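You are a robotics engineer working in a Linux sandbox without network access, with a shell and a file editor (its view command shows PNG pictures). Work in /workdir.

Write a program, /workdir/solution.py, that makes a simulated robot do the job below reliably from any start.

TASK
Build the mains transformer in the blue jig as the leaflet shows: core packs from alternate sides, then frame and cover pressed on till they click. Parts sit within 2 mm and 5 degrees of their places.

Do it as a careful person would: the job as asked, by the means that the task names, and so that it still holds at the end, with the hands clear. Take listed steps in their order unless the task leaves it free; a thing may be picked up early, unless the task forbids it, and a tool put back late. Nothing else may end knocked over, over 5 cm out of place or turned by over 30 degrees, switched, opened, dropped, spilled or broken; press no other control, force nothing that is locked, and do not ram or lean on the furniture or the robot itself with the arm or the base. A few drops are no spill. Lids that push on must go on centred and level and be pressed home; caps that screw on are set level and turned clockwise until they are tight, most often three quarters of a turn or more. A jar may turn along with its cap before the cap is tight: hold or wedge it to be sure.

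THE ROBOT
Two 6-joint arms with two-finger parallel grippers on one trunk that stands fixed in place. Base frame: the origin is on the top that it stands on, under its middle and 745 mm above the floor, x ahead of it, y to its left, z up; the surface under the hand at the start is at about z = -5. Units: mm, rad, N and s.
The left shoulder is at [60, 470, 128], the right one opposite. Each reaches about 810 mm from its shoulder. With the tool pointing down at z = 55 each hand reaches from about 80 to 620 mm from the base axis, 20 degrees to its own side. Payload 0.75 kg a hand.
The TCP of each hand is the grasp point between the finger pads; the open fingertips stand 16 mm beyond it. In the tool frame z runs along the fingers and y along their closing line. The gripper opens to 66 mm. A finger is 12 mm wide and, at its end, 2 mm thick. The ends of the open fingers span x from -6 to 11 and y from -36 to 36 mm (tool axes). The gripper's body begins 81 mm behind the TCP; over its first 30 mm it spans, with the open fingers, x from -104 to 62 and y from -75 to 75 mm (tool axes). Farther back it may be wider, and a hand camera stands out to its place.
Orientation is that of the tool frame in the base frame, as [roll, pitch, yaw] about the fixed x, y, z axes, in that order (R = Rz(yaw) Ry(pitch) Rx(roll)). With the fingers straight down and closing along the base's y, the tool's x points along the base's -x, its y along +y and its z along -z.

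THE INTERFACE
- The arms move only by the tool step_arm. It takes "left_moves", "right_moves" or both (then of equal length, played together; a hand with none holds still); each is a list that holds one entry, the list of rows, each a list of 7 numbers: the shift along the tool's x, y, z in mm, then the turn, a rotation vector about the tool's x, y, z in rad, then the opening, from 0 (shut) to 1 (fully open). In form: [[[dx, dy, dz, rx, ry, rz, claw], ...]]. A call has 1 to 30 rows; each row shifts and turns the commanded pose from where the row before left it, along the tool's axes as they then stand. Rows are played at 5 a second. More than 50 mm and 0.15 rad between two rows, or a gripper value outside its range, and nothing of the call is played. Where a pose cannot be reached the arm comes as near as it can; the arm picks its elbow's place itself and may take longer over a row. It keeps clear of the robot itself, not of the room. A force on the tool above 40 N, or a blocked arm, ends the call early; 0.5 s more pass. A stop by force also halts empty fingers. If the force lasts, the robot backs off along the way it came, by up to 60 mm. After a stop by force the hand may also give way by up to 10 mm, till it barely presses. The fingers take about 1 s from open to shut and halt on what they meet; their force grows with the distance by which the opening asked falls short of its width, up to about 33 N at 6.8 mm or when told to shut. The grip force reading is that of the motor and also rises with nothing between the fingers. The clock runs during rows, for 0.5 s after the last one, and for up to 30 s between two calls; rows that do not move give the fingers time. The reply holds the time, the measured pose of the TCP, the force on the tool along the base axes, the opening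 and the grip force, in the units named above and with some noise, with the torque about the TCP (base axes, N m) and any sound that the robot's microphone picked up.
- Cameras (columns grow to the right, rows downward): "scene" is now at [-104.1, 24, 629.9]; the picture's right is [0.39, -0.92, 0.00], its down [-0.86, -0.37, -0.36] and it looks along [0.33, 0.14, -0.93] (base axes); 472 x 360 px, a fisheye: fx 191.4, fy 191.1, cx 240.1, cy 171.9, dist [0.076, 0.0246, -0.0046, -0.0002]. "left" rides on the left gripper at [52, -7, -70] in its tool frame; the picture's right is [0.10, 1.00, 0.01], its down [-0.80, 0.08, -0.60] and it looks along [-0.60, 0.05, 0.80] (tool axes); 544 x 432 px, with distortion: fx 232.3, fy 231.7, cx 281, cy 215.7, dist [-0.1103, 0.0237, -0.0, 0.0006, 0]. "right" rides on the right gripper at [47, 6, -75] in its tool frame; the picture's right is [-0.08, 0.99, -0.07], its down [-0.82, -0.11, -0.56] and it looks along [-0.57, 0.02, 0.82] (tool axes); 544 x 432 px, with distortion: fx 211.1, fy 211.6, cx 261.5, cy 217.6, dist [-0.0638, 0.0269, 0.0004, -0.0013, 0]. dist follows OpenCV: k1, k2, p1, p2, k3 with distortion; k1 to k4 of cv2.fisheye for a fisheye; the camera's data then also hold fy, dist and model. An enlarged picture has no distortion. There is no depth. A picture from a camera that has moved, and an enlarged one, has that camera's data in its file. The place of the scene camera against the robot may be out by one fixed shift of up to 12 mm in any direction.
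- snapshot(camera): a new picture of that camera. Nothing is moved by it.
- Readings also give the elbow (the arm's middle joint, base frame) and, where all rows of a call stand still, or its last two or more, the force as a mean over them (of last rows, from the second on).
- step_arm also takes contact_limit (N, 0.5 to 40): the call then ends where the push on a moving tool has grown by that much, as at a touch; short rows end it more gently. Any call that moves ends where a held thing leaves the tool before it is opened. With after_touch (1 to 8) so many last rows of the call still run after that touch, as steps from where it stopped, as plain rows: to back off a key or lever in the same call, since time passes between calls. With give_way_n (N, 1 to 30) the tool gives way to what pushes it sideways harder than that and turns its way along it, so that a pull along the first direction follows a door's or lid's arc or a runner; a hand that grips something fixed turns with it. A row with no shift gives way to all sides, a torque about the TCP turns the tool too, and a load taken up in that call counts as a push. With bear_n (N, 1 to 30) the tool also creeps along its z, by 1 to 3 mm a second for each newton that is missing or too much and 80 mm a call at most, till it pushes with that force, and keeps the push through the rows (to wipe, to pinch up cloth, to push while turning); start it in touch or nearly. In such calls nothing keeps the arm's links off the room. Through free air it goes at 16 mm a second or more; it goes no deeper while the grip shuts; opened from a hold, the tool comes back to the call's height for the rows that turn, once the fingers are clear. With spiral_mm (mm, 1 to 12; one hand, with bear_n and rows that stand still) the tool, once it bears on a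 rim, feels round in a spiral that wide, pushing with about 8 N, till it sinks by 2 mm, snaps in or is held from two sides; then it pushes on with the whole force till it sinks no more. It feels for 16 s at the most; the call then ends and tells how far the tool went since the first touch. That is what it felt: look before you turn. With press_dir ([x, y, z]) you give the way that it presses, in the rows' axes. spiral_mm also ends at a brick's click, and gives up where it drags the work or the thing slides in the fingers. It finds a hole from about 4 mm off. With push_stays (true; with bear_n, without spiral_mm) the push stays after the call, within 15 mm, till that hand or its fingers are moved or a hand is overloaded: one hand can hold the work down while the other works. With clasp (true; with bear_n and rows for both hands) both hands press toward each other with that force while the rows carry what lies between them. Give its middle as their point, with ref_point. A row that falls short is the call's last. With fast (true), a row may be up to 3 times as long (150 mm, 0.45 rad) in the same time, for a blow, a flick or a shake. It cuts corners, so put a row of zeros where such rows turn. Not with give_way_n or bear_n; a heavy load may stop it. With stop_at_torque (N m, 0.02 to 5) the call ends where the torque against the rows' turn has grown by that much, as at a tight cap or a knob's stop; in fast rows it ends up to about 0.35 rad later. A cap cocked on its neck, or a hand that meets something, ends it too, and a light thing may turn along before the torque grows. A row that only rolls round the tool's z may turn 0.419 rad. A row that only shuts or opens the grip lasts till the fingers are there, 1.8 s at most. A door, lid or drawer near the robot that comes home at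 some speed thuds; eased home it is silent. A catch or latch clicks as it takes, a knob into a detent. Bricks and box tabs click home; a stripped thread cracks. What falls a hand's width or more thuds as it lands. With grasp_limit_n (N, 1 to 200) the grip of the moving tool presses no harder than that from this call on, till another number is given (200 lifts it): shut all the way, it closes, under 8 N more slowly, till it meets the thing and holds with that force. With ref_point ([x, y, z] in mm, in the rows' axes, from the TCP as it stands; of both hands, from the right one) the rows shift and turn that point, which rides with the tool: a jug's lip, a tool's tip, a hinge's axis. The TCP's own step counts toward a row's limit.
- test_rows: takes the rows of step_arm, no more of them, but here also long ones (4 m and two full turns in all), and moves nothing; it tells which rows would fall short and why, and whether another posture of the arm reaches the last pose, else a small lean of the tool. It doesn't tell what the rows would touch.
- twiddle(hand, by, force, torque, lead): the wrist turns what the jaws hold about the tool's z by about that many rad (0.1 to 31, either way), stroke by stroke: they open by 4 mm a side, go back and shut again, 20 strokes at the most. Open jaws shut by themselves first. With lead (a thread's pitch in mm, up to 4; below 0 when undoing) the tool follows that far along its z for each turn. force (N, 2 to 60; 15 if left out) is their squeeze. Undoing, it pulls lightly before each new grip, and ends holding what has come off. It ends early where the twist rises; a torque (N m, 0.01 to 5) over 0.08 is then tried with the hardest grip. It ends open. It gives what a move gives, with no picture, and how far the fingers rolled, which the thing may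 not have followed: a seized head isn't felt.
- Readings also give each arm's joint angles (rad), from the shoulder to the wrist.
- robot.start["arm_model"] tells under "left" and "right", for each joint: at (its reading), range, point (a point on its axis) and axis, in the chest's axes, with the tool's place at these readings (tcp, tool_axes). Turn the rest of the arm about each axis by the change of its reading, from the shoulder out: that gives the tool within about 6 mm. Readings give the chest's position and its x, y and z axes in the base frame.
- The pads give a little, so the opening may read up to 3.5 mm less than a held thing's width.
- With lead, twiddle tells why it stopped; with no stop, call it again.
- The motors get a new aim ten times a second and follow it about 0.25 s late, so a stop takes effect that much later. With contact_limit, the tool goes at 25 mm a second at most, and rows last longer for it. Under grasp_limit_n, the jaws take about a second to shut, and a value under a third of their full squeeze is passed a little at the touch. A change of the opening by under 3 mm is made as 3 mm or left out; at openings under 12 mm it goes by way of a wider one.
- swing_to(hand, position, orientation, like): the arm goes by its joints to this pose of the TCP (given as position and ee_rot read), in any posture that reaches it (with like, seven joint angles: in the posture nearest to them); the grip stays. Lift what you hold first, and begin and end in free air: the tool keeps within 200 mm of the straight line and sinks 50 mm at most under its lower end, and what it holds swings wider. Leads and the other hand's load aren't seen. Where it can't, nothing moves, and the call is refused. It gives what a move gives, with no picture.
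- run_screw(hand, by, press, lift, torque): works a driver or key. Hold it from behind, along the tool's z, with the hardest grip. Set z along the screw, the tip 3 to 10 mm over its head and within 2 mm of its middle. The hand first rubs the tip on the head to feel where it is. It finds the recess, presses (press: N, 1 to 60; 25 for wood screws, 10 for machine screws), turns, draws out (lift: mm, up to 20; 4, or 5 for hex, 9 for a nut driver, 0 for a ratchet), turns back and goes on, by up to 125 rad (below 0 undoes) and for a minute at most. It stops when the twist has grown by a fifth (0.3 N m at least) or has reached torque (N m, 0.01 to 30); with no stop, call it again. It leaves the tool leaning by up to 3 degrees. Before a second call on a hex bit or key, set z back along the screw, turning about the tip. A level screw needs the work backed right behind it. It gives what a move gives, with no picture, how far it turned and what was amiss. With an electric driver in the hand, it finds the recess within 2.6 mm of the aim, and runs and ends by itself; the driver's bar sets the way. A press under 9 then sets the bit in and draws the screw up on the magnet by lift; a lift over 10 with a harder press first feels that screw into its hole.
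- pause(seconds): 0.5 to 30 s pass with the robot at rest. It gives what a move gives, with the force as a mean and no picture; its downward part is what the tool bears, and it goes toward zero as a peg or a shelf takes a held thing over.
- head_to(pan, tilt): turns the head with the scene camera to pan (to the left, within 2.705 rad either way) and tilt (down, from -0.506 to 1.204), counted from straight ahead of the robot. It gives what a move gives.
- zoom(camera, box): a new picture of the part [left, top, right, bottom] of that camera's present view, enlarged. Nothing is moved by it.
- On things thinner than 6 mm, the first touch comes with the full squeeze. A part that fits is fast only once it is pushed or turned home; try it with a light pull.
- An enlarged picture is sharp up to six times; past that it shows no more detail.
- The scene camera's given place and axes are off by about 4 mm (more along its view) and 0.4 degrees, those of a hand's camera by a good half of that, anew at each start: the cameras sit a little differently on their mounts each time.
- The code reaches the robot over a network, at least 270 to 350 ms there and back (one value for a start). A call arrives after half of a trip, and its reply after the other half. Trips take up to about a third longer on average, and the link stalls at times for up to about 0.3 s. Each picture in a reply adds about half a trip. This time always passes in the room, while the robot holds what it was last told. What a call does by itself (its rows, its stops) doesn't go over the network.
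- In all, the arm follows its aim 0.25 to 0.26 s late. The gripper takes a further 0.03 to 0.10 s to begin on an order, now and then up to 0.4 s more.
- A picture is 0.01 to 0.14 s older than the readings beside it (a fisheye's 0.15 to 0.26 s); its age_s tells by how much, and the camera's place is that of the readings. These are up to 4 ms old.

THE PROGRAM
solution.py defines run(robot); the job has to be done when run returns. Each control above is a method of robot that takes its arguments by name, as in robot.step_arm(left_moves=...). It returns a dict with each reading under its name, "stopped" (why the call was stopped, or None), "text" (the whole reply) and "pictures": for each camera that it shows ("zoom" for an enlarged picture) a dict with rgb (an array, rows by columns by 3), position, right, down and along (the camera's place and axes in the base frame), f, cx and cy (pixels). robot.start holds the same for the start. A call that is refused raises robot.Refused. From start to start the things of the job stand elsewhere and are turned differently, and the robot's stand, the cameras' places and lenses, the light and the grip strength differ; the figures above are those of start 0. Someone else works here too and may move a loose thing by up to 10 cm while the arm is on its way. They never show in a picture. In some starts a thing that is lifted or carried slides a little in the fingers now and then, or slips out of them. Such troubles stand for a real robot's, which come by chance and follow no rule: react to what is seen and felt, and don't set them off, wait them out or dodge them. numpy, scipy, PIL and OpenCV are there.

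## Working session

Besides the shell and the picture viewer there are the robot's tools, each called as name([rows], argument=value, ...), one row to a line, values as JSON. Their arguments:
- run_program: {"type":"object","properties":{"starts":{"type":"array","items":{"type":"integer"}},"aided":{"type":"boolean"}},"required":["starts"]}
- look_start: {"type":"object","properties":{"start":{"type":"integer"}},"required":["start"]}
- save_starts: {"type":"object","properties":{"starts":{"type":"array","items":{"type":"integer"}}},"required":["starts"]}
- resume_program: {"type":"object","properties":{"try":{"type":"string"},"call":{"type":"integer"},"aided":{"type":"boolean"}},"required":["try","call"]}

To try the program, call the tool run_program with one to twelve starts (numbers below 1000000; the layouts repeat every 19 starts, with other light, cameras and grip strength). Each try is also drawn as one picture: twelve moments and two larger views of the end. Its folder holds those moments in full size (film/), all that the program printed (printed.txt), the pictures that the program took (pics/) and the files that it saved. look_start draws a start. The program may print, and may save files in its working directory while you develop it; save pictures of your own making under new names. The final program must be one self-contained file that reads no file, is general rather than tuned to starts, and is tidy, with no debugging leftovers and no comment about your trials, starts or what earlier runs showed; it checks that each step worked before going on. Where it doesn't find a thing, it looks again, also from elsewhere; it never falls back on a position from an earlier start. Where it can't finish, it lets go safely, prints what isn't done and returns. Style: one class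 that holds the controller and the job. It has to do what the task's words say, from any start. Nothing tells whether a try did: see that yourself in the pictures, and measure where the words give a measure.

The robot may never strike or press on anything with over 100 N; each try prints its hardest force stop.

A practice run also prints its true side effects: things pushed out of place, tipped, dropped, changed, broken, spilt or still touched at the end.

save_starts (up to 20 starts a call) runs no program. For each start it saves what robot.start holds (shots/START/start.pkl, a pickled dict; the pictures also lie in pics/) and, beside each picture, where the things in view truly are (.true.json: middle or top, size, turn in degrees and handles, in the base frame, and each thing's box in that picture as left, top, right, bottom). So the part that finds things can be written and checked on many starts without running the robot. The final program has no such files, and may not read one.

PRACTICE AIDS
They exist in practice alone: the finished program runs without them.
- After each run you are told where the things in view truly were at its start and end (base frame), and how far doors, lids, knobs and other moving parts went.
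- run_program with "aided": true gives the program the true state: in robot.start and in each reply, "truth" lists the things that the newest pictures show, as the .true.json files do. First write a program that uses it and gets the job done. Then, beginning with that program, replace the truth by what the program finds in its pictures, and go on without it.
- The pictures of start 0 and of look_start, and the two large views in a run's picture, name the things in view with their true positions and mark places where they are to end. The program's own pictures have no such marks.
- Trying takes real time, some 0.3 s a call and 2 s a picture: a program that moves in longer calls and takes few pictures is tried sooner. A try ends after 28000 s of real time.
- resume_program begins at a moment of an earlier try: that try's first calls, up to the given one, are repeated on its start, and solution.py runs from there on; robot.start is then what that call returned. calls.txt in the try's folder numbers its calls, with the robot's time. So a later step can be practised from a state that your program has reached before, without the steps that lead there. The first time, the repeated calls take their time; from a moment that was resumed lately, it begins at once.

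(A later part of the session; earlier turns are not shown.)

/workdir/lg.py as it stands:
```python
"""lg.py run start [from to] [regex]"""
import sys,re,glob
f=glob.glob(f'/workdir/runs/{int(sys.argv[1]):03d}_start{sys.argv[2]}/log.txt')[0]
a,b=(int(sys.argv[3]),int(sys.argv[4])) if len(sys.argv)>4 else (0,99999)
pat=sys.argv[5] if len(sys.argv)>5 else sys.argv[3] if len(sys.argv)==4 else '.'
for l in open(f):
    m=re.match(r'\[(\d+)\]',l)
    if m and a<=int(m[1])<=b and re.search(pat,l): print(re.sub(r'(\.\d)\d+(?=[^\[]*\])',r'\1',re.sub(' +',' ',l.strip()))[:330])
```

run_program(starts=[21,28,34,37,30,36,13,2,9,11,15,4], aided=true)

```text
start 21: the program ran to its end; ended at 1564 s after 766 calls; force stops 0; side effects: none; picture: runs/036_start21/film.png
truly, at the start (base frame, mm): mains coil middle [21.0, 337.0, 27.0], turned -144.0 degrees; e-shaped core pack middle [-17.0, -263.0, 16.0], turned 58.0 degrees; straight core pack middle [344.0, 81.0, 16.0], turned 144.0 degrees; e-shaped core pack middle [5.0, -174.0, 16.0], turned 64.0 degrees; straight core pack middle [405.0, 151.0, 16.0], turned 55.0 degrees; e-shaped core pack middle [-113.0, -211.0, 16.0], turned 64.0 degrees; straight core pack middle [305.0, 117.0, 16.0], turned -93.0 degrees; e-shaped core pack middle [-84.0, -139.0, 16.0], turned -32.0 degrees; straight core pack middle [348.0, 188.0, 16.0], turned 144.0 degrees; clamp frame middle [122.0, 307.0, 17.0], turned 51.0 degrees; terminal cover middle [303.0, 21.0, 7.0], turned 55.0 degrees; short pack rest middle [346.0, 134.0, 6.0], turned 54.0 degrees
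truly, at the end (base frame, mm): mains coil middle [114.0, -58.0, 48.0], turned -120.0 degrees; straight core pack middle [123.0, -43.0, 33.0], turned 60.0 degrees; straight core pack middle [105.0, -73.0, 41.0], turned 60.0 degrees; e-shaped core pack middle [112.0, -62.0, 49.0], turned 60.0 degrees; straight core pack middle [105.0, -73.0, 57.0], turned -120.0 degrees; e-shaped core pack middle [116.0, -54.0, 57.0], turned -120.0 degrees; straight core pack middle [123.0, -42.0, 49.0], turned 60.0 degrees; clamp frame middle [114.0, -58.0, 46.0], turned 60.0 degrees; terminal cover middle [114.0, -58.0, 77.0], turned 60.0 degrees
The transformer is built; the frame and the cover have clicked.

start 28: the program ran to its end; ended at 1683 s after 846 calls; force stops 14, the hardest at 45 N; side effects: none; picture: runs/036_start28/film.png
truly, at the start (base frame, mm): mains coil middle [218.0, -64.0, 29.0], turned 39.0 degrees; e-shaped core pack middle [7.0, 141.0, 17.0], turned 45.0 degrees; straight core pack middle [84.0, -248.0, 17.0], turned -64.0 degrees; e-shaped core pack middle [70.0, 205.0, 17.0], turned 45.0 degrees; straight core pack middle [8.0, -285.0, 17.0], turned -64.0 degrees; e-shaped core pack middle [-71.0, 209.0, 17.0], turned -43.0 degrees; straight core pack middle [108.0, -298.0, 17.0], turned -64.0 degrees; e-shaped core pack middle [14.0, 268.0, 17.0], turned -71.0 degrees; straight core pack middle [43.0, -343.0, 17.0], turned -64.0 degrees; clamp frame middle [285.0, -134.0, 18.0], turned 4.0 degrees; terminal cover middle [128.0, 149.0, 7.0], turned -37.0 degrees; short pack rest middle [58.0, -291.0, 6.0], turned -154.0 degrees; long pack rest middle [4.0, 205.0, 6.0], turned 45.0 degrees
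truly, at the end (base frame, mm): mains coil middle [135.0, -96.0, 47.0], turned 87.0 degrees; e-shaped core pack middle [130.0, -160.0, 36.0], turned 92.0 degrees; straight core pack middle [140.0, -48.0, 36.0], turned 79.0 degrees; e-shaped core pack middle [134.0, -108.0, 36.0], turned 88.0 degrees; straight core pack middle [133.0, -134.0, 36.0], turned -92.0 degrees; e-shaped core pack middle [136.0, -81.0, 51.0], turned -93.0 degrees; straight core pack middle [136.0, -61.0, 36.0], turned 87.0 degrees; e-shaped core pack middle [14.0, 268.0, 17.0], turned -71.0 degrees; straight core pack middle [43.0, -343.0, 17.0], turned -64.0 degrees; clamp frame middle [285.0, -134.0, 18.0], turned 4.0 degrees; terminal cover middle [128.0, 149.0, 7.0], turned -37.0 degrees; short pack rest middle [58.0, -291.0, 6.0], turned -154.0 degrees
re from after the stop); the commanded pose is now the measured one.
Mishap in step 7: stopped in row 9 (right hand): the force on the tool passed its limit at 42 N (the readings are from after the stop); the commanded pose is now the measured one.
Mishap in step 7: stopped in row 3 (right hand): the force on the tool passed its limit at 40 N (the readings are from after the stop); the commanded pose is now the measured one.
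Mishap in step 7: stopped in row 8 (right hand): the force on the tool passed its limit at 44 N (the readings are from after the stop); the commanded pose is now the measured one.
Mishap in step 7: stopped in row 9 (right hand): the force on the tool passed its limit at 42 N (the readings are from after the stop); the commanded pose is now the measured one.
Mishap in step 7: stopped in row 10 (right hand): the force on the tool passed its limit at 43 N (the readings are from after the stop); the commanded pose is now the measured one.
Mishap in step 7: stopped in row 8 (right hand): the force on the tool passed its limit at 45 N (the readings are from after the stop); the commanded pose is now the measured one.
Mishap in step 7: stopped in row 8 (right hand): the force on the tool passed its limit at 45 N (the readings are from after the stop); the commanded pose is now the measured one.
Mishap in step 7: stopped in row 8 (right hand): the force on the tool passed its limit at 44 N (the readings are from after the stop); the commanded pose is now the measured one.
Mishap in step 7: stopped in row 9 (right hand): the force on the tool passed its limit at 42 N (the readings are from after the stop); the commanded pose is now the measured one.
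Mishap in step 7: stopped in row 8 (right hand): the force on the tool passed its limit at 45 N (the readings are from after the stop); the commanded pose is now the measured one.
Mishap in step 7: stopped in row 10 (right hand): the force on the tool passed its limit at 40 N (the readings are from after the stop); the commanded pose is now the measured one.
Mishap in step 7: stopped in row 9 (right hand): the force on the tool passed its limit at 42 N (the readings are from after the stop); the commanded pose is now the measured one.
Mishap in step 7: stopped in row 9 (right hand): the force on the tool passed its limit at 43 N (the readings are from after the stop); the commanded pose is now the measured one.
Stopped, as too many tries have failed.  Not done: I pack, E pack, I pack, frame, cover.

start 34: the program ran to its end; ended at 1369 s after 701 calls; force stops 0; side effects: none; picture: runs/036_start34/film.png
truly, at the start (base frame, mm): mains coil middle [227.0, 75.0, 25.0], turned 95.0 degrees; e-shaped core pack middle [183.0, 349.0, 14.0], turned -160.0 degrees; straight core pack middle [80.0, -243.0, 14.0], turned -138.0 degrees; e-shaped core pack middle [104.0, 320.0, 14.0], turned -160.0 degrees; straight core pack middle [159.0, -251.0, 14.0], turned 76.0 degrees; e-shaped core pack middle [212.0, 266.0, 14.0], turned -160.0 degrees; straight core pack middle [90.0, -176.0, 14.0], turned 76.0 degrees; e-shaped core pack middle [133.0, 238.0, 14.0], turned -160.0 degrees; straight core pack middle [173.0, -197.0, 14.0], turned 76.0 degrees; clamp frame middle [209.0, -55.0, 14.0], turned 111.0 degrees; terminal cover middle [105.0, 153.0, 4.0], turned -104.0 degrees; short pack rest middle [125.0, -214.0, 3.0], turned -14.0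 degrees; long pack rest middle [160.0, 294.0, 3.0], turned -160.0 degrees
truly, at the end (base frame, mm): mains coil middle [127.0, -8.0, 47.0], turned 87.0 degrees; e-shaped core pack middle [127.0, -4.0, 55.0], turned -93.0 degrees; straight core pack middle [128.0, -27.0, 55.0], turned -92.0 degrees; e-shaped core pack middle [128.0, -13.0, 31.0], turned 87.0 degrees; clamp frame middle [127.0, -8.0, 45.0], turned 88.0 degrees; terminal cover middle [127.0, -8.0, 77.0], turned -93.0 degrees; long pack rest middle [160.0, 293.0, 3.0], turned -161.0 degrees; short pack rest middle [125.0, -214.0, 3.0], turned -14.0 degrees
The transformer is built; the frame and the cover have clicked.

start 37: the program ran to its end; ended at 1433 s after 707 calls; force stops 0; side effects: none; picture: runs/036_start37/film.png
truly, at the start (base frame, mm): mains coil middle [19.0, -202.0, 24.0], turned 129.0 degrees; e-shaped core pack middle [-78.0, -308.0, 14.0], turned 59.0 degrees; straight core pack middle [251.0, 6.0, 15.0], turned 127.0 degrees; e-shaped core pack middle [-32.0, -232.0, 14.0], turned 59.0 degrees; straight core pack middle [320.0, 57.0, 15.0], turned 127.0 degrees; e-shaped core pack middle [-158.0, -260.0, 14.0], turned 59.0 degrees; straight core pack middle [224.0, 32.0, 15.0], turned -62.0 degrees; e-shaped core pack middle [-102.0, -195.0, 14.0], turned -130.0 degrees; straight core pack middle [282.0, 118.0, 15.0], turned 45.0 degrees; clamp frame middle [97.0, 115.0, 14.0], turned -161.0 degrees; terminal cover middle [75.0, 303.0, 4.0], turned 118.0 degrees; short pack rest middle [268.0, 55.0, 4.0], turned 37.0 degrees
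truly, at the end (base frame, mm): mains coil middle [118.0, -80.0, 45.0], turned 51.0 degrees; straight core pack middle [129.0, -68.0, 30.0], turned -128.0 degrees; e-shaped core pack middle [121.0, -77.0, 53.0], turned -128.0 degrees; straight core pack middle [129.0, -67.0, 45.0], turned 51.0 degrees; e-shaped core pack middle [115.0, -84.0, 45.0], turned 51.0 degrees; straight core pack middle [107.0, -95.0, 38.0], turned -129.0 degrees; straight core pack middle [107.0, -94.0, 53.0], turned 52.0 degrees; clamp frame middle [118.0, -80.0, 43.0], turned 51.0 degrees; terminal cover middle [118.0, -80.0, 74.0], turned -129.0 degrees
The transformer is built; the frame and the cover have clicked.

start 30: the program ran to its end; ended at 1839 s after 880 calls; force stops 0; side effects: none; picture: runs/036_start30/film.png
truly, at the start (base frame, mm): mains coil middle [282.0, 81.0, 23.0], turned 26.0 degrees; e-shaped core pack middle [42.0, -344.0, 13.0], turned 78.0 degrees; straight core pack middle [60.0, 175.0, 13.0], turned 20.0 degrees; e-shaped core pack middle [60.0, -256.0, 13.0], turned 78.0 degrees; straight core pack middle [105.0, 257.0, 13.0], turned 145.0 degrees; e-shaped core pack middle [-50.0, -325.0, 13.0], turned 78.0 degrees; straight core pack middle [7.0, 219.0, 13.0], turned 145.0 degrees; e-shaped core pack middle [-32.0, -238.0, 13.0], turned 78.0 degrees; straight core pack middle [57.0, 291.0, 13.0], turned 145.0 degrees; clamp frame middle [308.0, -66.0, 13.0], turned -176.0 degrees; terminal cover middle [172.0, 97.0, 3.0], turned -129.0 degrees; short pack rest middle [56.0, 238.0, 3.0], turned 55.0 degrees
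truly, at the end (base frame, mm): mains coil middle [149.0, -82.0, 43.0], turned -96.0 degrees; e-shaped core pack middle [150.0, -78.0, 51.0], turned -96.0 degrees; straight core pack middle [147.0, -99.0, 36.0], turned 84.0 degrees; clamp frame middle [149.0, -82.0, 41.0], turned 84.0 degrees; terminal cover middle [149.0, -82.0, 71.0], turned -96.0 degrees
Mishap in step 1: the coil would not go home.
Mishap in step 4: there is no free way for the arm.
Mishap in step 11: the fingers did not close on the cover.
The transformer is built; the frame and the cover have clicked.

start 36: the program ran to its end; ended at 1529 s after 763 calls; force stops 0; side effects: none; picture: runs/036_start36/film.png
truly, at the start (base frame, mm): mains coil middle [380.0, -76.0, 25.0], turned 86.0 degrees; e-shaped core pack middle [-7.0, -332.0, 14.0], turned -68.0 degrees; straight core pack middle [154.0, 70.0, 14.0], turned 135.0 degrees; e-shaped core pack middle [17.0, -244.0, 14.0], turned -153.0 degrees; straight core pack middle [217.0, 132.0, 14.0], turned 135.0 degrees; e-shaped core pack middle [-109.0, -294.0, 14.0], turned 71.0 degrees; straight core pack middle [112.0, 112.0, 14.0], turned 135.0 degrees; e-shaped core pack middle [-81.0, -211.0, 14.0], turned 71.0 degrees; straight core pack middle [175.0, 174.0, 14.0], turned 135.0 degrees; clamp frame middle [342.0, 118.0, 14.0], turned -94.0 degrees; terminal cover middle [92.0, -10.0, 4.0], turned 135.0 degrees; short pack rest middle [164.0, 122.0, 3.0], turned 45.0 degrees
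truly, at the end (base frame, mm): mains coil middle [103.0, -142.0, 47.0], turned 57.0 degrees; e-shaped core pack middle [105.0, -138.0, 56.0], turned -123.0 degrees; straight core pack middle [93.0, -158.0, 56.0], turned 57.0 degrees; clamp frame middle [103.0, -142.0, 46.0], turned -123.0 degrees; terminal cover middle [103.0, -142.0, 78.0], turned -123.0 degrees
Mishap in step 1: the coil would not go home.
The transformer is built; the frame and the cover have clicked.

start 13: the program ran to its end; ended at 1400 s after 704 calls; force stops 0; side effects: none; picture: runs/036_start13/film.png
truly, at the start (base frame, mm): mains coil middle [152.0, -140.0, 19.0], turned -115.0 degrees; e-shaped core pack middle [-44.0, -331.0, 8.0], turned 53.0 degrees; straight core pack middle [154.0, 22.0, 8.0], turned 133.0 degrees; e-shaped core pack middle [9.0, -262.0, 8.0], turned -158.0 degrees; straight core pack middle [220.0, 82.0, 8.0], turned 133.0 degrees; e-shaped core pack middle [-102.0, -287.0, 8.0], turned -143.0 degrees; straight core pack middle [114.0, 66.0, 8.0], turned 133.0 degrees; e-shaped core pack middle [-70.0, -210.0, 8.0], turned -90.0 degrees; straight core pack middle [179.0, 126.0, 8.0], turned 133.0 degrees; clamp frame middle [347.0, 42.0, 8.0], turned -61.0 degrees; terminal cover middle [251.0, 230.0, -2.0], turned -46.0 degrees; short pack rest middle [167.0, 74.0, -3.0], turned 43.0 degrees
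truly, at the end (base frame, mm): mains coil middle [82.0, -89.0, 40.0], turned -136.0 degrees; e-shaped core pack middle [85.0, -85.0, 49.0], turned -136.0 degrees; straight core pack middle [68.0, -102.0, 49.0], turned -136.0 degrees; clamp frame middle [82.0, -89.0, 38.0], turned 44.0 degrees; terminal cover middle [82.0, -89.0, 70.0], turned -136.0 degrees
Mishap in step 4: stopped in row 6 (right hand): the held thing left the tool; the commanded pose is now the measured one.
The transformer is built; the frame and the cover have clicked.

start 2: the program ran to its end; ended at 1582 s after 575 calls; force stops 0; side effects: none; picture: runs/036_start2/film.png
truly, at the start (base frame, mm): mains coil middle [21.0, 337.0, 27.0], turned -144.0 degrees; e-shaped core pack middle [-17.0, -263.0, 16.0], turned 58.0 degrees; straight core pack middle [344.0, 81.0, 16.0], turned 144.0 degrees; e-shaped core pack middle [5.0, -174.0, 16.0], turned 64.0 degrees; straight core pack middle [405.0, 151.0, 16.0], turned 55.0 degrees; e-shaped core pack middle [-113.0, -211.0, 16.0], turned 64.0 degrees; straight core pack middle [305.0, 117.0, 16.0], turned -93.0 degrees; e-shaped core pack middle [-84.0, -139.0, 16.0], turned -32.0 degrees; straight core pack middle [348.0, 188.0, 16.0], turned 144.0 degrees; clamp frame middle [122.0, 307.0, 17.0], turned 51.0 degrees; terminal cover middle [303.0, 21.0, 7.0], turned 55.0 degrees; short pack rest middle [346.0, 134.0, 6.0], turned 54.0 degrees
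truly, at the end (base frame, mm): mains coil middle [79.0, 246.0, 12.0], turned 130.0 degrees; e-shaped core pack middle [-17.0, -263.0, 16.0], turned 58.0 degrees; straight core pack middle [344.0, 81.0, 16.0], turned 144.0 degrees; e-shaped core pack middle [5.0, -174.0, 16.0], turned 64.0 degrees; straight core pack middle [405.0, 151.0, 16.0], turned 55.0 degrees; e-shaped core pack middle [-113.0, -211.0, 16.0], turned 64.0 degrees; straight core pack middle [305.0, 117.0, 16.0], turned -93.0 degrees; e-shaped core pack middle [-84.0, -139.0, 16.0], turned -32.0 degrees; straight core pack middle [348.0, 188.0, 16.0], turned 144.0 degrees; clamp frame middle [111.0, 294.0, 17.0], turned 57.0 degrees; terminal cover middle [303.0, 21.0, 7.0], turned 55.0 degrees; leaflet middle [-210.0, 72.0, 135.0], turned 65.0 degrees; long pack rest middle [-55.0, -194.0, 6.0], turned 64.0 degrees; ring choke middle [-454.0, -272.0, 16.0], turned 130.0 degrees; ring choke middle [-437.0, -340.0, 16.0], turned -107.0 degrees; small tray middle [-458.0, -329.0, 28.0], turned 62.0 degrees
Mishap in step 1: stopped in row 8 (left hand): the held thing left the tool; the commanded pose is now the measured one.
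Mishap in step 1: a pose was out of reach.
Mishap in step 1: stopped in row 20 (left hand): the arm was blocked (hand on something outside); the commanded pose is now the measured one.
Mishap in step 1: there is no free way for the arm.
Mishap in step 1: there is no free way for the arm.
Mishap in step 1: there is no free way for the arm.
Mishap in step 1: there is no free way for the arm.
Mishap in step 1: there is no free way for the arm.
Mishap in step 1: there is no free way for the arm.
Stopped, as too many tries have failed.  Not done: coil, E pack, I pack, E pack, I pack, E pack, I pack, E pack, I pack, frame, cover.

start 9: the program ran to its end; ended at 1460 s after 748 calls; force stops 0; side effects: none; picture: runs/036_start9/film.png
truly, at the start (base frame, mm): mains coil middle [217.0, -64.0, 29.0], turned 39.0 degrees; e-shaped core pack middle [7.0, 141.0, 17.0], turned 45.0 degrees; straight core pack middle [84.0, -248.0, 17.0], turned -64.0 degrees; e-shaped core pack middle [70.0, 205.0, 17.0], turned 45.0 degrees; straight core pack middle [8.0, -285.0, 17.0], turned -64.0 degrees; e-shaped core pack middle [-71.0, 209.0, 17.0], turned -43.0 degrees; straight core pack middle [108.0, -298.0, 17.0], turned -64.0 degrees; e-shaped core pack middle [14.0, 268.0, 17.0], turned -71.0 degrees; straight core pack middle [43.0, -343.0, 17.0], turned -64.0 degrees; clamp frame middle [285.0, -134.0, 18.0], turned 4.0 degrees; terminal cover middle [128.0, 149.0, 7.0], turned -37.0 degrees
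truly, at the end (base frame, mm): mains coil middle [135.0, -85.0, 52.0], turned 87.0 degrees; e-shaped core pack middle [136.0, -80.0, 61.0], turned -93.0 degrees; clamp frame middle [135.0, -85.0, 50.0], turned 87.0 degrees; terminal cover middle [135.0, -85.0, 84.0], turned -93.0 degrees; short pack rest middle [58.0, -291.0, 6.0], turned -154.0 degrees
The transformer is built; the frame and the cover have clicked.

start 11: the program ran to its end; ended at 1466 s after 729 calls; force stops 0; side effects: none; picture: runs/036_start11/film.png
truly, at the start (base frame, mm): mains coil middle [282.0, 81.0, 23.0], turned 26.0 degrees; e-shaped core pack middle [42.0, -344.0, 13.0], turned 78.0 degrees; straight core pack middle [60.0, 175.0, 13.0], turned 20.0 degrees; e-shaped core pack middle [60.0, -256.0, 13.0], turned 78.0 degrees; straight core pack middle [105.0, 257.0, 13.0], turned 145.0 degrees; e-shaped core pack middle [-50.0, -325.0, 13.0], turned 78.0 degrees; straight core pack middle [7.0, 219.0, 13.0], turned 145.0 degrees; e-shaped core pack middle [-32.0, -238.0, 13.0], turned 78.0 degrees; straight core pack middle [57.0, 291.0, 13.0], turned 145.0 degrees; clamp frame middle [308.0, -66.0, 13.0], turned -176.0 degrees; terminal cover middle [172.0, 97.0, 3.0], turned -129.0 degrees
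truly, at the end (base frame, mm): mains coil middle [149.0, -82.0, 43.0], turned -97.0 degrees; e-shaped core pack middle [150.0, -77.0, 51.0], turned -96.0 degrees; clamp frame middle [149.0, -82.0, 41.0], turned -96.0 degrees; terminal cover middle [149.0, -82.0, 71.0], turned -96.0 degrees
The transformer is built; the frame and the cover have clicked.

start 15: the program ran to its end; ended at 1546 s after 762 calls; force stops 0; side effects: none; picture: runs/036_start15/film.png
truly, at the start (base frame, mm): mains coil middle [227.0, 75.0, 25.0], turned 95.0 degrees; e-shaped core pack middle [183.0, 349.0, 14.0], turned -160.0 degrees; straight core pack middle [80.0, -243.0, 14.0], turned -138.0 degrees; e-shaped core pack middle [104.0, 320.0, 14.0], turned -160.0 degrees; straight core pack middle [159.0, -251.0, 14.0], turned 76.0 degrees; e-shaped core pack middle [212.0, 266.0, 14.0], turned -160.0 degrees; straight core pack middle [90.0, -176.0, 14.0], turned 76.0 degrees; e-shaped core pack middle [133.0, 238.0, 14.0], turned -160.0 degrees; straight core pack middle [173.0, -197.0, 14.0], turned 76.0 degrees; clamp frame middle [209.0, -55.0, 14.0], turned 111.0 degrees; terminal cover middle [105.0, 153.0, 4.0], turned -104.0 degrees; long pack rest middle [160.0, 294.0, 3.0], turned -160.0 degrees; short pack rest middle [125.0, -214.0, 3.0], turned -14.0 degrees
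truly, at the end (base frame, mm): mains coil middle [127.0, -9.0, 47.0], turned 87.0 degrees; e-shaped core pack middle [127.0, -4.0, 55.0], turned -93.0 degrees; clamp frame middle [127.0, -9.0, 45.0], turned 87.0 degrees; terminal cover middle [127.0, -9.0, 77.0], turned -93.0 degrees; long pack rest middle [160.0, 294.0, 3.0], turned -160.0 degrees; short pack rest middle [125.0, -214.0, 3.0], turned -14.0 degrees
The transformer is built; the frame and the cover have clicked.

start 4: the program ran to its end; ended at 4077 s after 1369 calls; force stops 0; side effects: none; picture: runs/036_start4/film.png
truly, at the start (base frame, mm): mains coil middle [260.0, 96.0, 24.0], turned -100.0 degrees; e-shaped core pack middle [2.0, -293.0, 15.0], turned 13.0 degrees; straight core pack middle [77.0, 84.0, 15.0], turned 145.0 degrees; e-shaped core pack middle [-48.0, -223.0, 15.0], turned -110.0 degrees; straight core pack middle [126.0, 154.0, 15.0], turned 145.0 degrees; e-shaped core pack middle [-53.0, -335.0, 15.0], turned 124.0 degrees; straight core pack middle [30.0, 117.0, 15.0], turned 145.0 degrees; e-shaped core pack middle [-97.0, -266.0, 15.0], turned 93.0 degrees; straight core pack middle [79.0, 187.0, 15.0], turned 145.0 degrees; clamp frame middle [269.0, 228.0, 15.0], turned 12.0 degrees; terminal cover middle [186.0, -88.0, 5.0], turned 80.0 degrees; short pack rest middle [78.0, 136.0, 5.0], turned 55.0 degrees
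truly, at the end (base frame, mm): mains coil middle [93.0, -119.0, 43.0], turned -99.0 degrees; straight core pack middle [126.0, 154.0, 15.0], turned 145.0 degrees; e-shaped core pack middle [95.0, -77.0, 34.0], turned -94.0 degrees; clamp frame middle [269.0, 228.0, 15.0], turned 12.0 degrees; terminal cover middle [186.0, -88.0, 5.0], turned 80.0 degrees
Mishap in step 8: the E pack would not go home.
Mishap in step 8: the E pack does not sit in its place.
Mishap in step 8: the E pack would not go home.
Mishap in step 8: the E pack would not go home.
Mishap in step 8: the E pack does not sit in its place.
Mishap in step 8: the E pack does not sit in its place.
Stopped, as too many tries have failed.  Not done: E pack, I pack, frame, cover.
```

```bash
cd /workdir && python lg.py 36 28 'plan|MISHAP|RESULT|pinched|TRUE|seen' | cut -c1-260 | head -60
```

```text
[81] plan 0.000 right [223.8 -63.3 -0.0] [-0. -1. -0.] 43 None
[116] seen [ 0.2 -0.0 0.1 -0.1 0.0 0.1]
[122] RESULT 0 coil [-0.0 -0.2 0.3 0.1 0.0 0.1 ]
[122] TRUE ma 135,-84,52 y87 t0
[122] plan 2.582 left [ 74.2 204.3 13.4] [ 0.9 -0. -0.2 ] 20 None
[183] seen [-0.1 0.4 0.8 -0.4 -0.0 0.1 ]
[189] RESULT 0 coil [ 0.7 -0.1 0.4 -0.1 -0.4 0.2]
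[190] RESULT 1 E pack [-1.2 -0.2 0.4 -0.1 0.0 0.1]
[190] TRUE ma 135,-84,52 y87 t0 | e- 135,-90,36 y87 t0
[190] plan 1.759 right [ 119.0 -297.5 13.4] [-0.9 0. 0.3] 27 None
[238] seen [0.0 0.0 0.8 0.0 0.4 0.1]
[244] RESULT 0 coil [ 0.7 -0.0 0.4 -0.1 -1.9 -0.3]
[245] RESULT 1 E pack [-2.1 -0.0 0.3 -0.1 -0.0 -1.7]
[246] RESULT 2 I pack [-0.8 -0.4 -0.0 0.0 0.4 0.3]
[254] pinched 43.953 [ 0.4 0.3 -0.3]
[260] RESULT 0 coil [-0.1 -0.1 -0.3 -0.3 -0.6 -0.3]
[261] RESULT 1 E pack [-0.3 -0.0 -0.5 0.1 0.2 -0.2]
[262] RESULT 2 I pack [ 0.1 -0.3 0.0 -0.2 0.5 -0.0]
[262] TRUE ma 135,-85,52 y87 t0 | e- 134,-90,36 y86 t0 | st 136,-66,36 y86 t0
[262] plan 0.478 left [-67.4 207.1 13.4] [-1. 0. -0.] 31 None
[316] seen [ 0.0 -0.6 0.4 -0.1 0.3 0.0]
[322] RESULT 0 coil [ 0.2 0.2 0.3 -0.2 -1.2 -0.3 ]
[323] RESULT 3 E pack [-0.9 -0.4 0.4 0.1 0.2 0.0]
[323] TRUE ma 134,-85,52 y87 t0 | e- 134,-90,36 y87 t0 | e- 134,-79,44 y-93 t0 | st 136,-66,36 y86 t0
[323] plan 0.200 right [ 17.4 -284.4 13.4] [-1. 0. -0.] 17 None
[355] seen [-0.2 -0.5 0.2 -0.2 -0.8 -0.0]
[361] RESULT 0 coil [-0.6 0.5 0.5 -0.1 -0.2 -0.4]
[362] RESULT 3 E pack [-1.2 -0.5 0.2 0.1 0.2 0.0]
[363] RESULT 4 I pack [-0.4 -0.5 0.1 -0.2 0.1 0.1]
[370] pinched 43.934 [-0.0 -0. -0.5]
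[376] RESULT 0 coil [-0.8 0.5 -0.0 -0.0 -0.1 -0.3]
[377] RESULT 3 E pack [-0. -0.6 -0.7 -0.2 0.4 -0.2 ]
[378] RESULT 4 I pack [-0.1 -1.0 0.6 -0.2 0.1 -0.1 ]
[385] pinched 53.423 [-0.3 0.2 -0.7]
[391] RESULT 0 coil [-0.8 0.4 0.3 -0.2 -0.0 -0.1]
[392] RESULT 3 E pack [-0.2 0.2 0.1 0.0 0.3 0.5 ]
[393] RESULT 4 I pack [-0.3 -0.3 0.1 -0.1 0.4 -0.2]
[393] TRUE ma 135,-85,52 y87 t0 | e- 134,-90,36 y87 t0 | st 134,-104,44 y-93 t0 | e- 135,-80,44 y-93 t0
[393] plan 2.520 left [ 10.1 139.3 13.4] [ 0.9 -0. -0.2 ] 10 None
[441] seen [ 0. 0.4 0.4 -0.3 -0.2 0.3]
[447] RESULT 0 coil [ 0.8 0.4 0.4 -0.1 -1.1 0.0]
[448] RESULT 5 E pack [-0.1 0.4 0.4 -0.1 -0.5 0.1]
[448] TRUE ma 134,-84,52 y87 t0 | e- 133,-89,53 y87 t0 | e- 134,-90,36 y87 t0 | st 134,-104,44 y-93 t0 | e- 135,-80,44 y-93 t0 | st 136,-65,36 y87 t0
[448] plan 2.200 right [ 93.9 -246.6 13.4] [ 1. -0. -0.] 10 None
[487] seen [-0.3 -0.6 1.2 0.0 -0.4 -0.0]
[492] seen [3.2 0.1 9.3 0.2 6.7 0.0]
[500] MISHAP the I pack has shifted in the fingers
[512] plan 2.114 right [ 5.8 -174.9 0.5] [ 1. -0. -0.] 10 None
[544] seen [ 0.0 -0.5 0.2 0.1 -0.1 0.0]
[566] MISHAP stopped in row 9 (right hand): the force on the tool passed its limit at 43 N (the readings are from after the stop); the commanded pose is now the measured one
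[587] MISHAP stopped in row 9 (right hand): the force on the tool passed its limit at 42 N (the readings are from after the stop); the commanded pose is now the measured one
[594] RESULT 6 I pack [ 1.9 -1.0 -0.0 0.0 -0.1 -0.1]
[612] MISHAP stopped in row 3 (right hand): the force on the tool passed its limit at 40 N (the readings are from after the stop); the commanded pose is now the measured one
[619] RESULT 6 I pack [ 1.6 -0.9 0.3 0.1 -0.1 -0.0]
[633] MISHAP stopped in row 8 (right hand): the force on the tool passed its limit at 44 N (the readings are from after the stop); the commanded pose is now the measured one
[640] RESULT 6 I pack [ 1.5 -0.8 0.3 0.1 -0.1 0.1]
[654] MISHAP stopped in row 9 (right hand): the force on the tool passed its limit at 42 N (the readings are from after the stop); the commanded pose is now the measured one
[661] RESULT 6 I pack [ 1.7 -0.8 0.0 0.0 -0.1 0.3]
[675] MISHAP stopped in row 10 (right hand): the force on the tool passed its limit at 43 N (the readings are from after the stop); the commanded pose is now the measured one
[682] RESULT 6 I pack [ 1.8 -0.8 0.0 0.0 -0.1 0.3]
```

View /workdir/runs/036_start28/film.png

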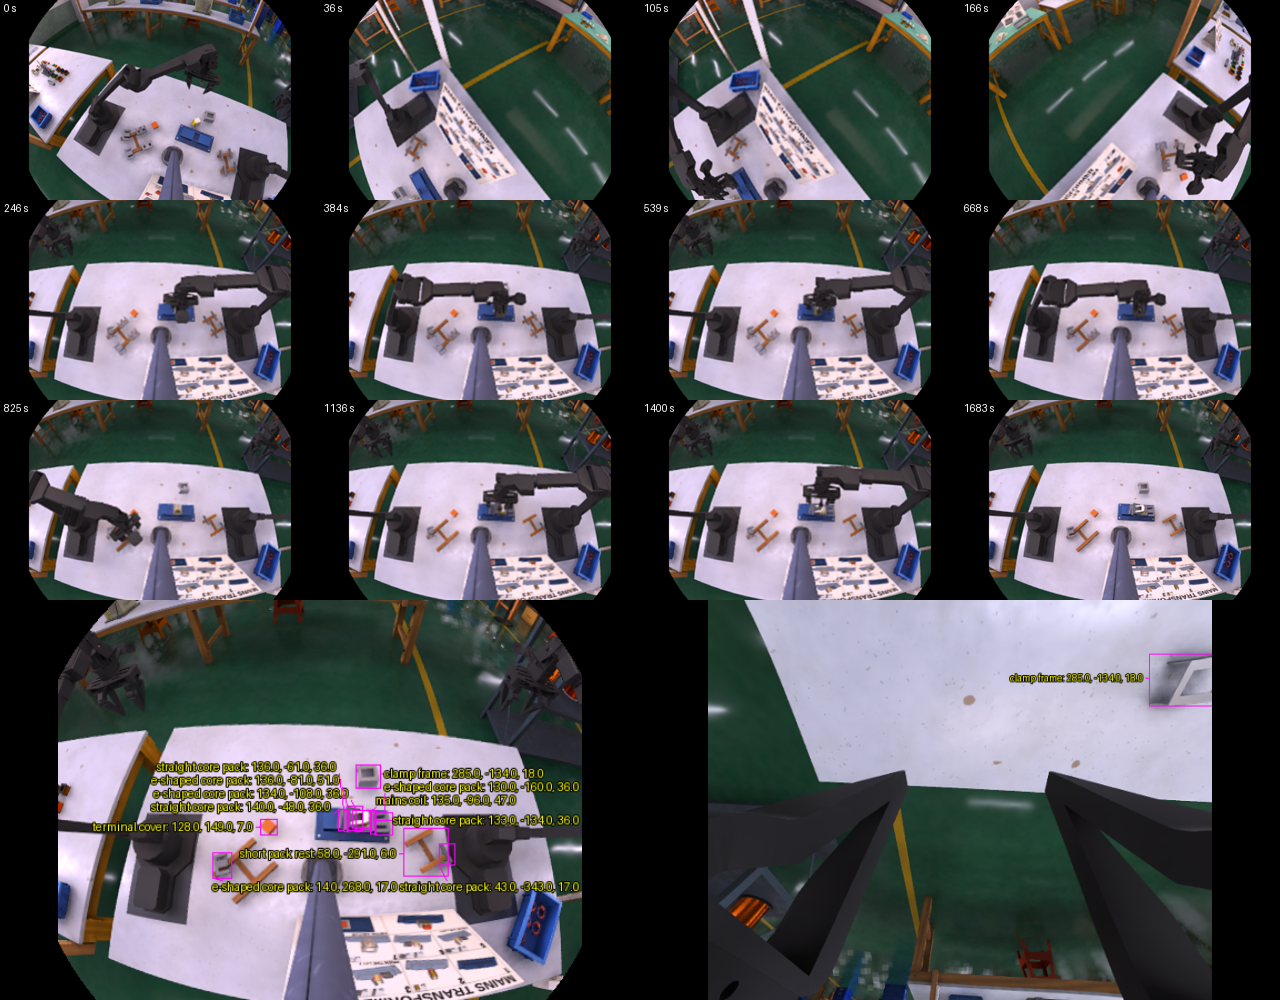

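```bash
cd /workdir && python lg.py 36 28 465 595 | grep -v CHECKP | cut -c1-200
```

```text
[467] V128 match I pack 0.964 [-0.0 0.1 0.0 -0.2 0.0 0.1]
[469] V129 match jig 0.940 [-0.2 -0.3 -0.0 0.0 0.2 -0.0]
[470] settle 0 [ 0.6 -0.5 -1.3 -0.3 0.0 -0.1] None
[472] V130 match I pack 0.973 [-0.0 -0.2 0.1 0.4 0.0 -0.0]
[474] V131 match jig 0.930 [ 0.1 -0.2 -0.0 0.1 0.2 -0.0]
[476] settle 2 [-0.1 -0.3 -1.1 -0.7 0.1 0.0] None
[476] slide 0.000 [-5.1 0.1 3.7 0.1 0.7 -0.0] [-0.5, 1.4, -0.5]
[477] slide 0.000 [ 0. -1.6 1.4 -0.1 0.1 0.1] [0.3, 7.9, -1.7]
[483] settle 5 [ 0.6 -0.2 -1.2 -0.2 0.1 0.1 ] (0, 0, -0.3)
[485] V132 match I pack 0.991 [ 0. 0.0 -0.1 -0.7 0.1 0.0]
[487] V133 match jig 0.910 [ 0.0 -0.3 -0.2 0.1 0.2 -0. ]
[487] seen [-0.3 -0.6 1.2 0.0 -0.4 -0.0]
[487] slide 0.000 [-0.3 -0.6 1.2 0.0 -0.4 -0.0] [0.0, 2.8, -1.1]
[488] settle 1 [-0.1 -0.0 -0.6 0.5 0.1 -0.0] (0, 0, -0.3)
[490] V134 match I pack -0.001 [-0. -0.0 -1.0 0.1 -0.0 0.1 ]
[490] V135 match I pack 0.570 [-0.1 -3.5 8.7 7.1 -0.3 -0.0]
[492] V136 match jig 0.938 [ 0.0 -0.2 -0.0 0.2 0.1 0.0]
[492] seen [3.2 0.1 9.3 0.2 6.7 0.0]
[492] slide 0.000 [3.2 0.1 9.3 0.2 6.7 0.0] [1.6, 2.9, 0.3]
[498] settle 5 [-0.3 -1.0 -8.3 -1.0 -0.0 0.1] (0, 0, -0.3)
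[500] V137 match I pack 0.538 [ 0.0 0.2 -0.1 0.1 -0.0 0.2]
[500] V138 match I pack 0.611 [ 0. 1.2 -0.3 7.6 -0.4 0.1]
[500] MISHAP the I pack has shifted in the fingers
[502] berth 14.028 [ 5. -175. 4.2] [0. 0. 1.]
[504] lower 0.000 [ 2.2 0.5 32.2 0.5 -0. -0.6] [-0.1, 2.7, 2.3]
[505] lower 0.000 [ 0.0 -1.1 26.3 0.0 0.3 -0.6] [0.2, 0.6, 3.3]
[506] lower 0.000 [ 0.0 -1.0 20.4 -0.1 0.2 -0.3] [1.3, 1.8, 3.5]
[507] lower 0.250 [ 0.6 -1.4 19.0 0.0 -0.2 -0.4] [0.7, -4.4, 18.5]
[508] lower 0.575 [ 0.5 -0.6 19.0 0.1 -0.1 0.1] [0.8, -1.0, 2.4]
[512] plan 2.114 right [ 5.8 -174.9 0.5] [ 1. -0. -0.] 10 None
[516] V139 match I pack 0.853 [-1.0 0.4 -1.3 -0.0 -0.0 -0.4]
[516] V140 match I pack 0.849 [-0.0 -0.2 0.4 -0.0 0.0 -0.0]
[516] V141 match I pack 0.603 [-0.3 -0.6 0.6 0.1 -0.1 -0.0]
[520] V142 match I pack 0.873 [-0.0 -0.7 0.9 -0.2 0.3 0.2]
[520] settle 0 [ 0.0 -0.1 -0.9 0.0 0.1 0.2] None
[521] settle 0 [ 0.1 -0.1 0.5 0.0 -0.1 0.1] None
[522] closed 57.000 58.016 32.700 [-0.0 0.0 0.9]
[525] V143 match I pack 0.970 [ 0.5 0.6 0.1 0.1 -0.2 0.0]
[528] V144 match I pack 0.967 [ 0.0 -0.2 -0.1 -0.1 -0.1 -0.0]
[530] V145 match jig 0.847 [-0.0 -0.0 0.1 -0.0 0.1 -0.0]
[531] settle 0 [ 1.1 0.4 0.2 -0.2 0.1 -0.2 ] None
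[533] V146 match I pack 0.980 [ 0.0 -0.0 0.4 0.7 -0.1 -0.1]
[535] V147 match jig 0.817 [ 0.1 -0.2 0.0 0.1 0.1 -0.0]
[537] settle 2 [ 0.4 0.1 -0.4 -0.4 0.3 -0.0] None
[537] slide 0.000 [-4.7 -0.4 3.1 0.3 0.4 0.0] [0.3, 1.4, -2.0]
[538] slide 0.200 [-1.2 -1.0 2.2 -0.1 0.3 0.0] [0.5, 8.8, -1.1]
[539] slide 0.440 [-0.2 -0.5 1.3 -0.0 0.0 -0.0] [0.3, 0.9, -0.5]
[540] settle 1 [ 0.5 0.0 -0.2 0.1 0.0 -0.0] (0, 0, -0.3)
[544] V148 match jig 0.798 [ 0.0 -0.3 0.0 0.1 0.1 0.0]
[544] seen [ 0.0 -0.5 0.2 0.1 -0.1 0.0]
[549] V149 match jig 0.748 [-0.0 -0.0 0.1 0.1 0.2 0.0]
[550] V150 match coil 0.307 [ 1.2 0.9 -0.4 -0.4 0.3 -4.0]
[550] V151 match coil 0.394 [-5.4 -6.6 2.1 -1.2 -1.8 -0.9]
[551] V152 match E pack 0.411 [-1.5 2.0 0.2 -0.0 -0.0 -0.0]
[551] V153 match E pack 0.282 [ -5.5 -12.5 -7.9 3.0 0.2 -1.2 ]
[552] V154 match I pack 0.518 [ 2.4 -1.4 -0.0 0.1 0.2 -4.9]
[552] V155 match I pack 0.684 [-2.7 -0.7 0.0 1.4 1.7 -3.9]
[556] V156 match jig 0.694 [-0.1 0.1 0.0 -0.0 0.0 0.0]
[565] settle 7 [ 0.5 -2.2 -4.6 -0.6 0.1 -0.0] None
[566] TXT step_arm ['stopped in row 9 (right hand): the force on the tool passed its limit at 43 N (the readings are from after the stop); the commanded pose is now the measured one']
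[566] MISHAP stopped in row 9 (right hand): the force on the tool passed its limit at 43 N (the readings are from after the stop); the commanded pose is now the measured one
[570] V157 match jig 0.715 [ 0.0 -0.0 -0.0 -0.1 -0.0 0.0]
[571] V158 match coil 0.366 [ 0.0 -0.2 0.2 -0.4 0.1 1.1]
[571] V159 match coil 0.391 [ 0.4 2.2 1.8 1.7 -0.7 2.5]
[572] V160 match E pack 0.414 [ 0.6 -0.8 0.1 0.0 0.4 -3.7]
[572] V161 match E pack 0.398 [ -0.8 -14.8 0.3 1. 2.4 -0.5]
[573] V162 match I pack 0.598 [-0.0 -2.5 0.5 0.0 -0.0 -0.2 ]
[573] V163 match I pack 0.495 [ 0.0 0.3 1.0 -1.2 -0.1 -3.9]
[577] V164 match jig 0.705 [-0.2 0.1 0.0 -0.0 -0.0 0.0]
[586] settle 7 [ 0.1 -0.3 -3.0 -0.2 0.1 0.0] None
[587] TXT step_arm ['stopped in row 9 (right hand): the force on the tool passed its limit at 42 N (the readings are from after the stop); the commanded pose is now the measured one']
[587] MISHAP stopped in row 9 (right hand): the force on the tool passed its limit at 42 N (the readings are from after the stop); the commanded pose is now the measured one
[591] V165 match jig 0.695 [-0.0 0.1 -0.1 -0.0 -0.1 0.0]
[592] V166 match coil 0.367 [ 0.3 1.3 0.2 -0.3 0.2 1.5]
[592] V167 match coil 0.385 [ 1.7 -1.2 3.2 -2.8 -1.6 1.5]
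[593] V168 match E pack 0.464 [ 1.3 -0.3 -0.1 0.1 0.6 -1.1]
[593] V169 match E pack 0.472 [ 0.9 0.3 1.1 0.7 -0.1 -3.1]
[594] V170 match I pack 0.783 [-0.6 -1.8 -0.2 0.0 0.0 -0.2]
[594] RESULT 6 I pack [ 1.9 -1.0 -0.0 0.0 -0.1 -0.1]
```

```bash
cd /workdir && cat show.py; python show.py 36 28 430 130 132 134 134r 135 137 138 145 150
```

```text
"""show.py run start width views...  (n or a-b; suffix r = raw)"""
import sys; sys.path.insert(0,'/workdir/dev')
from lib import *
run,s,w=sys.argv[1],sys.argv[2],int(sys.argv[3]); ims=[]
for a in sys.argv[4:]:
    if ':' in a: s,a=a.split(':')
    raw=a.endswith('r'); a=a.rstrip('r')
    for n in range(int(a.split('-')[0]),int(a.split('-')[-1])+1):
        d=load(run,s,n); im=draw(d.view,[] if raw else d.bodies,d.others,k=min(w/d.view.size[0],.85*w/d.view.size[1]))
        cv2.putText(im,f'{s}:{n} {d.tag} {d.score:.2f}',(3,12),0,.42,(255,0,255),1); ims.append(im)
save(tile(ims,max(1,1500//w)))
```

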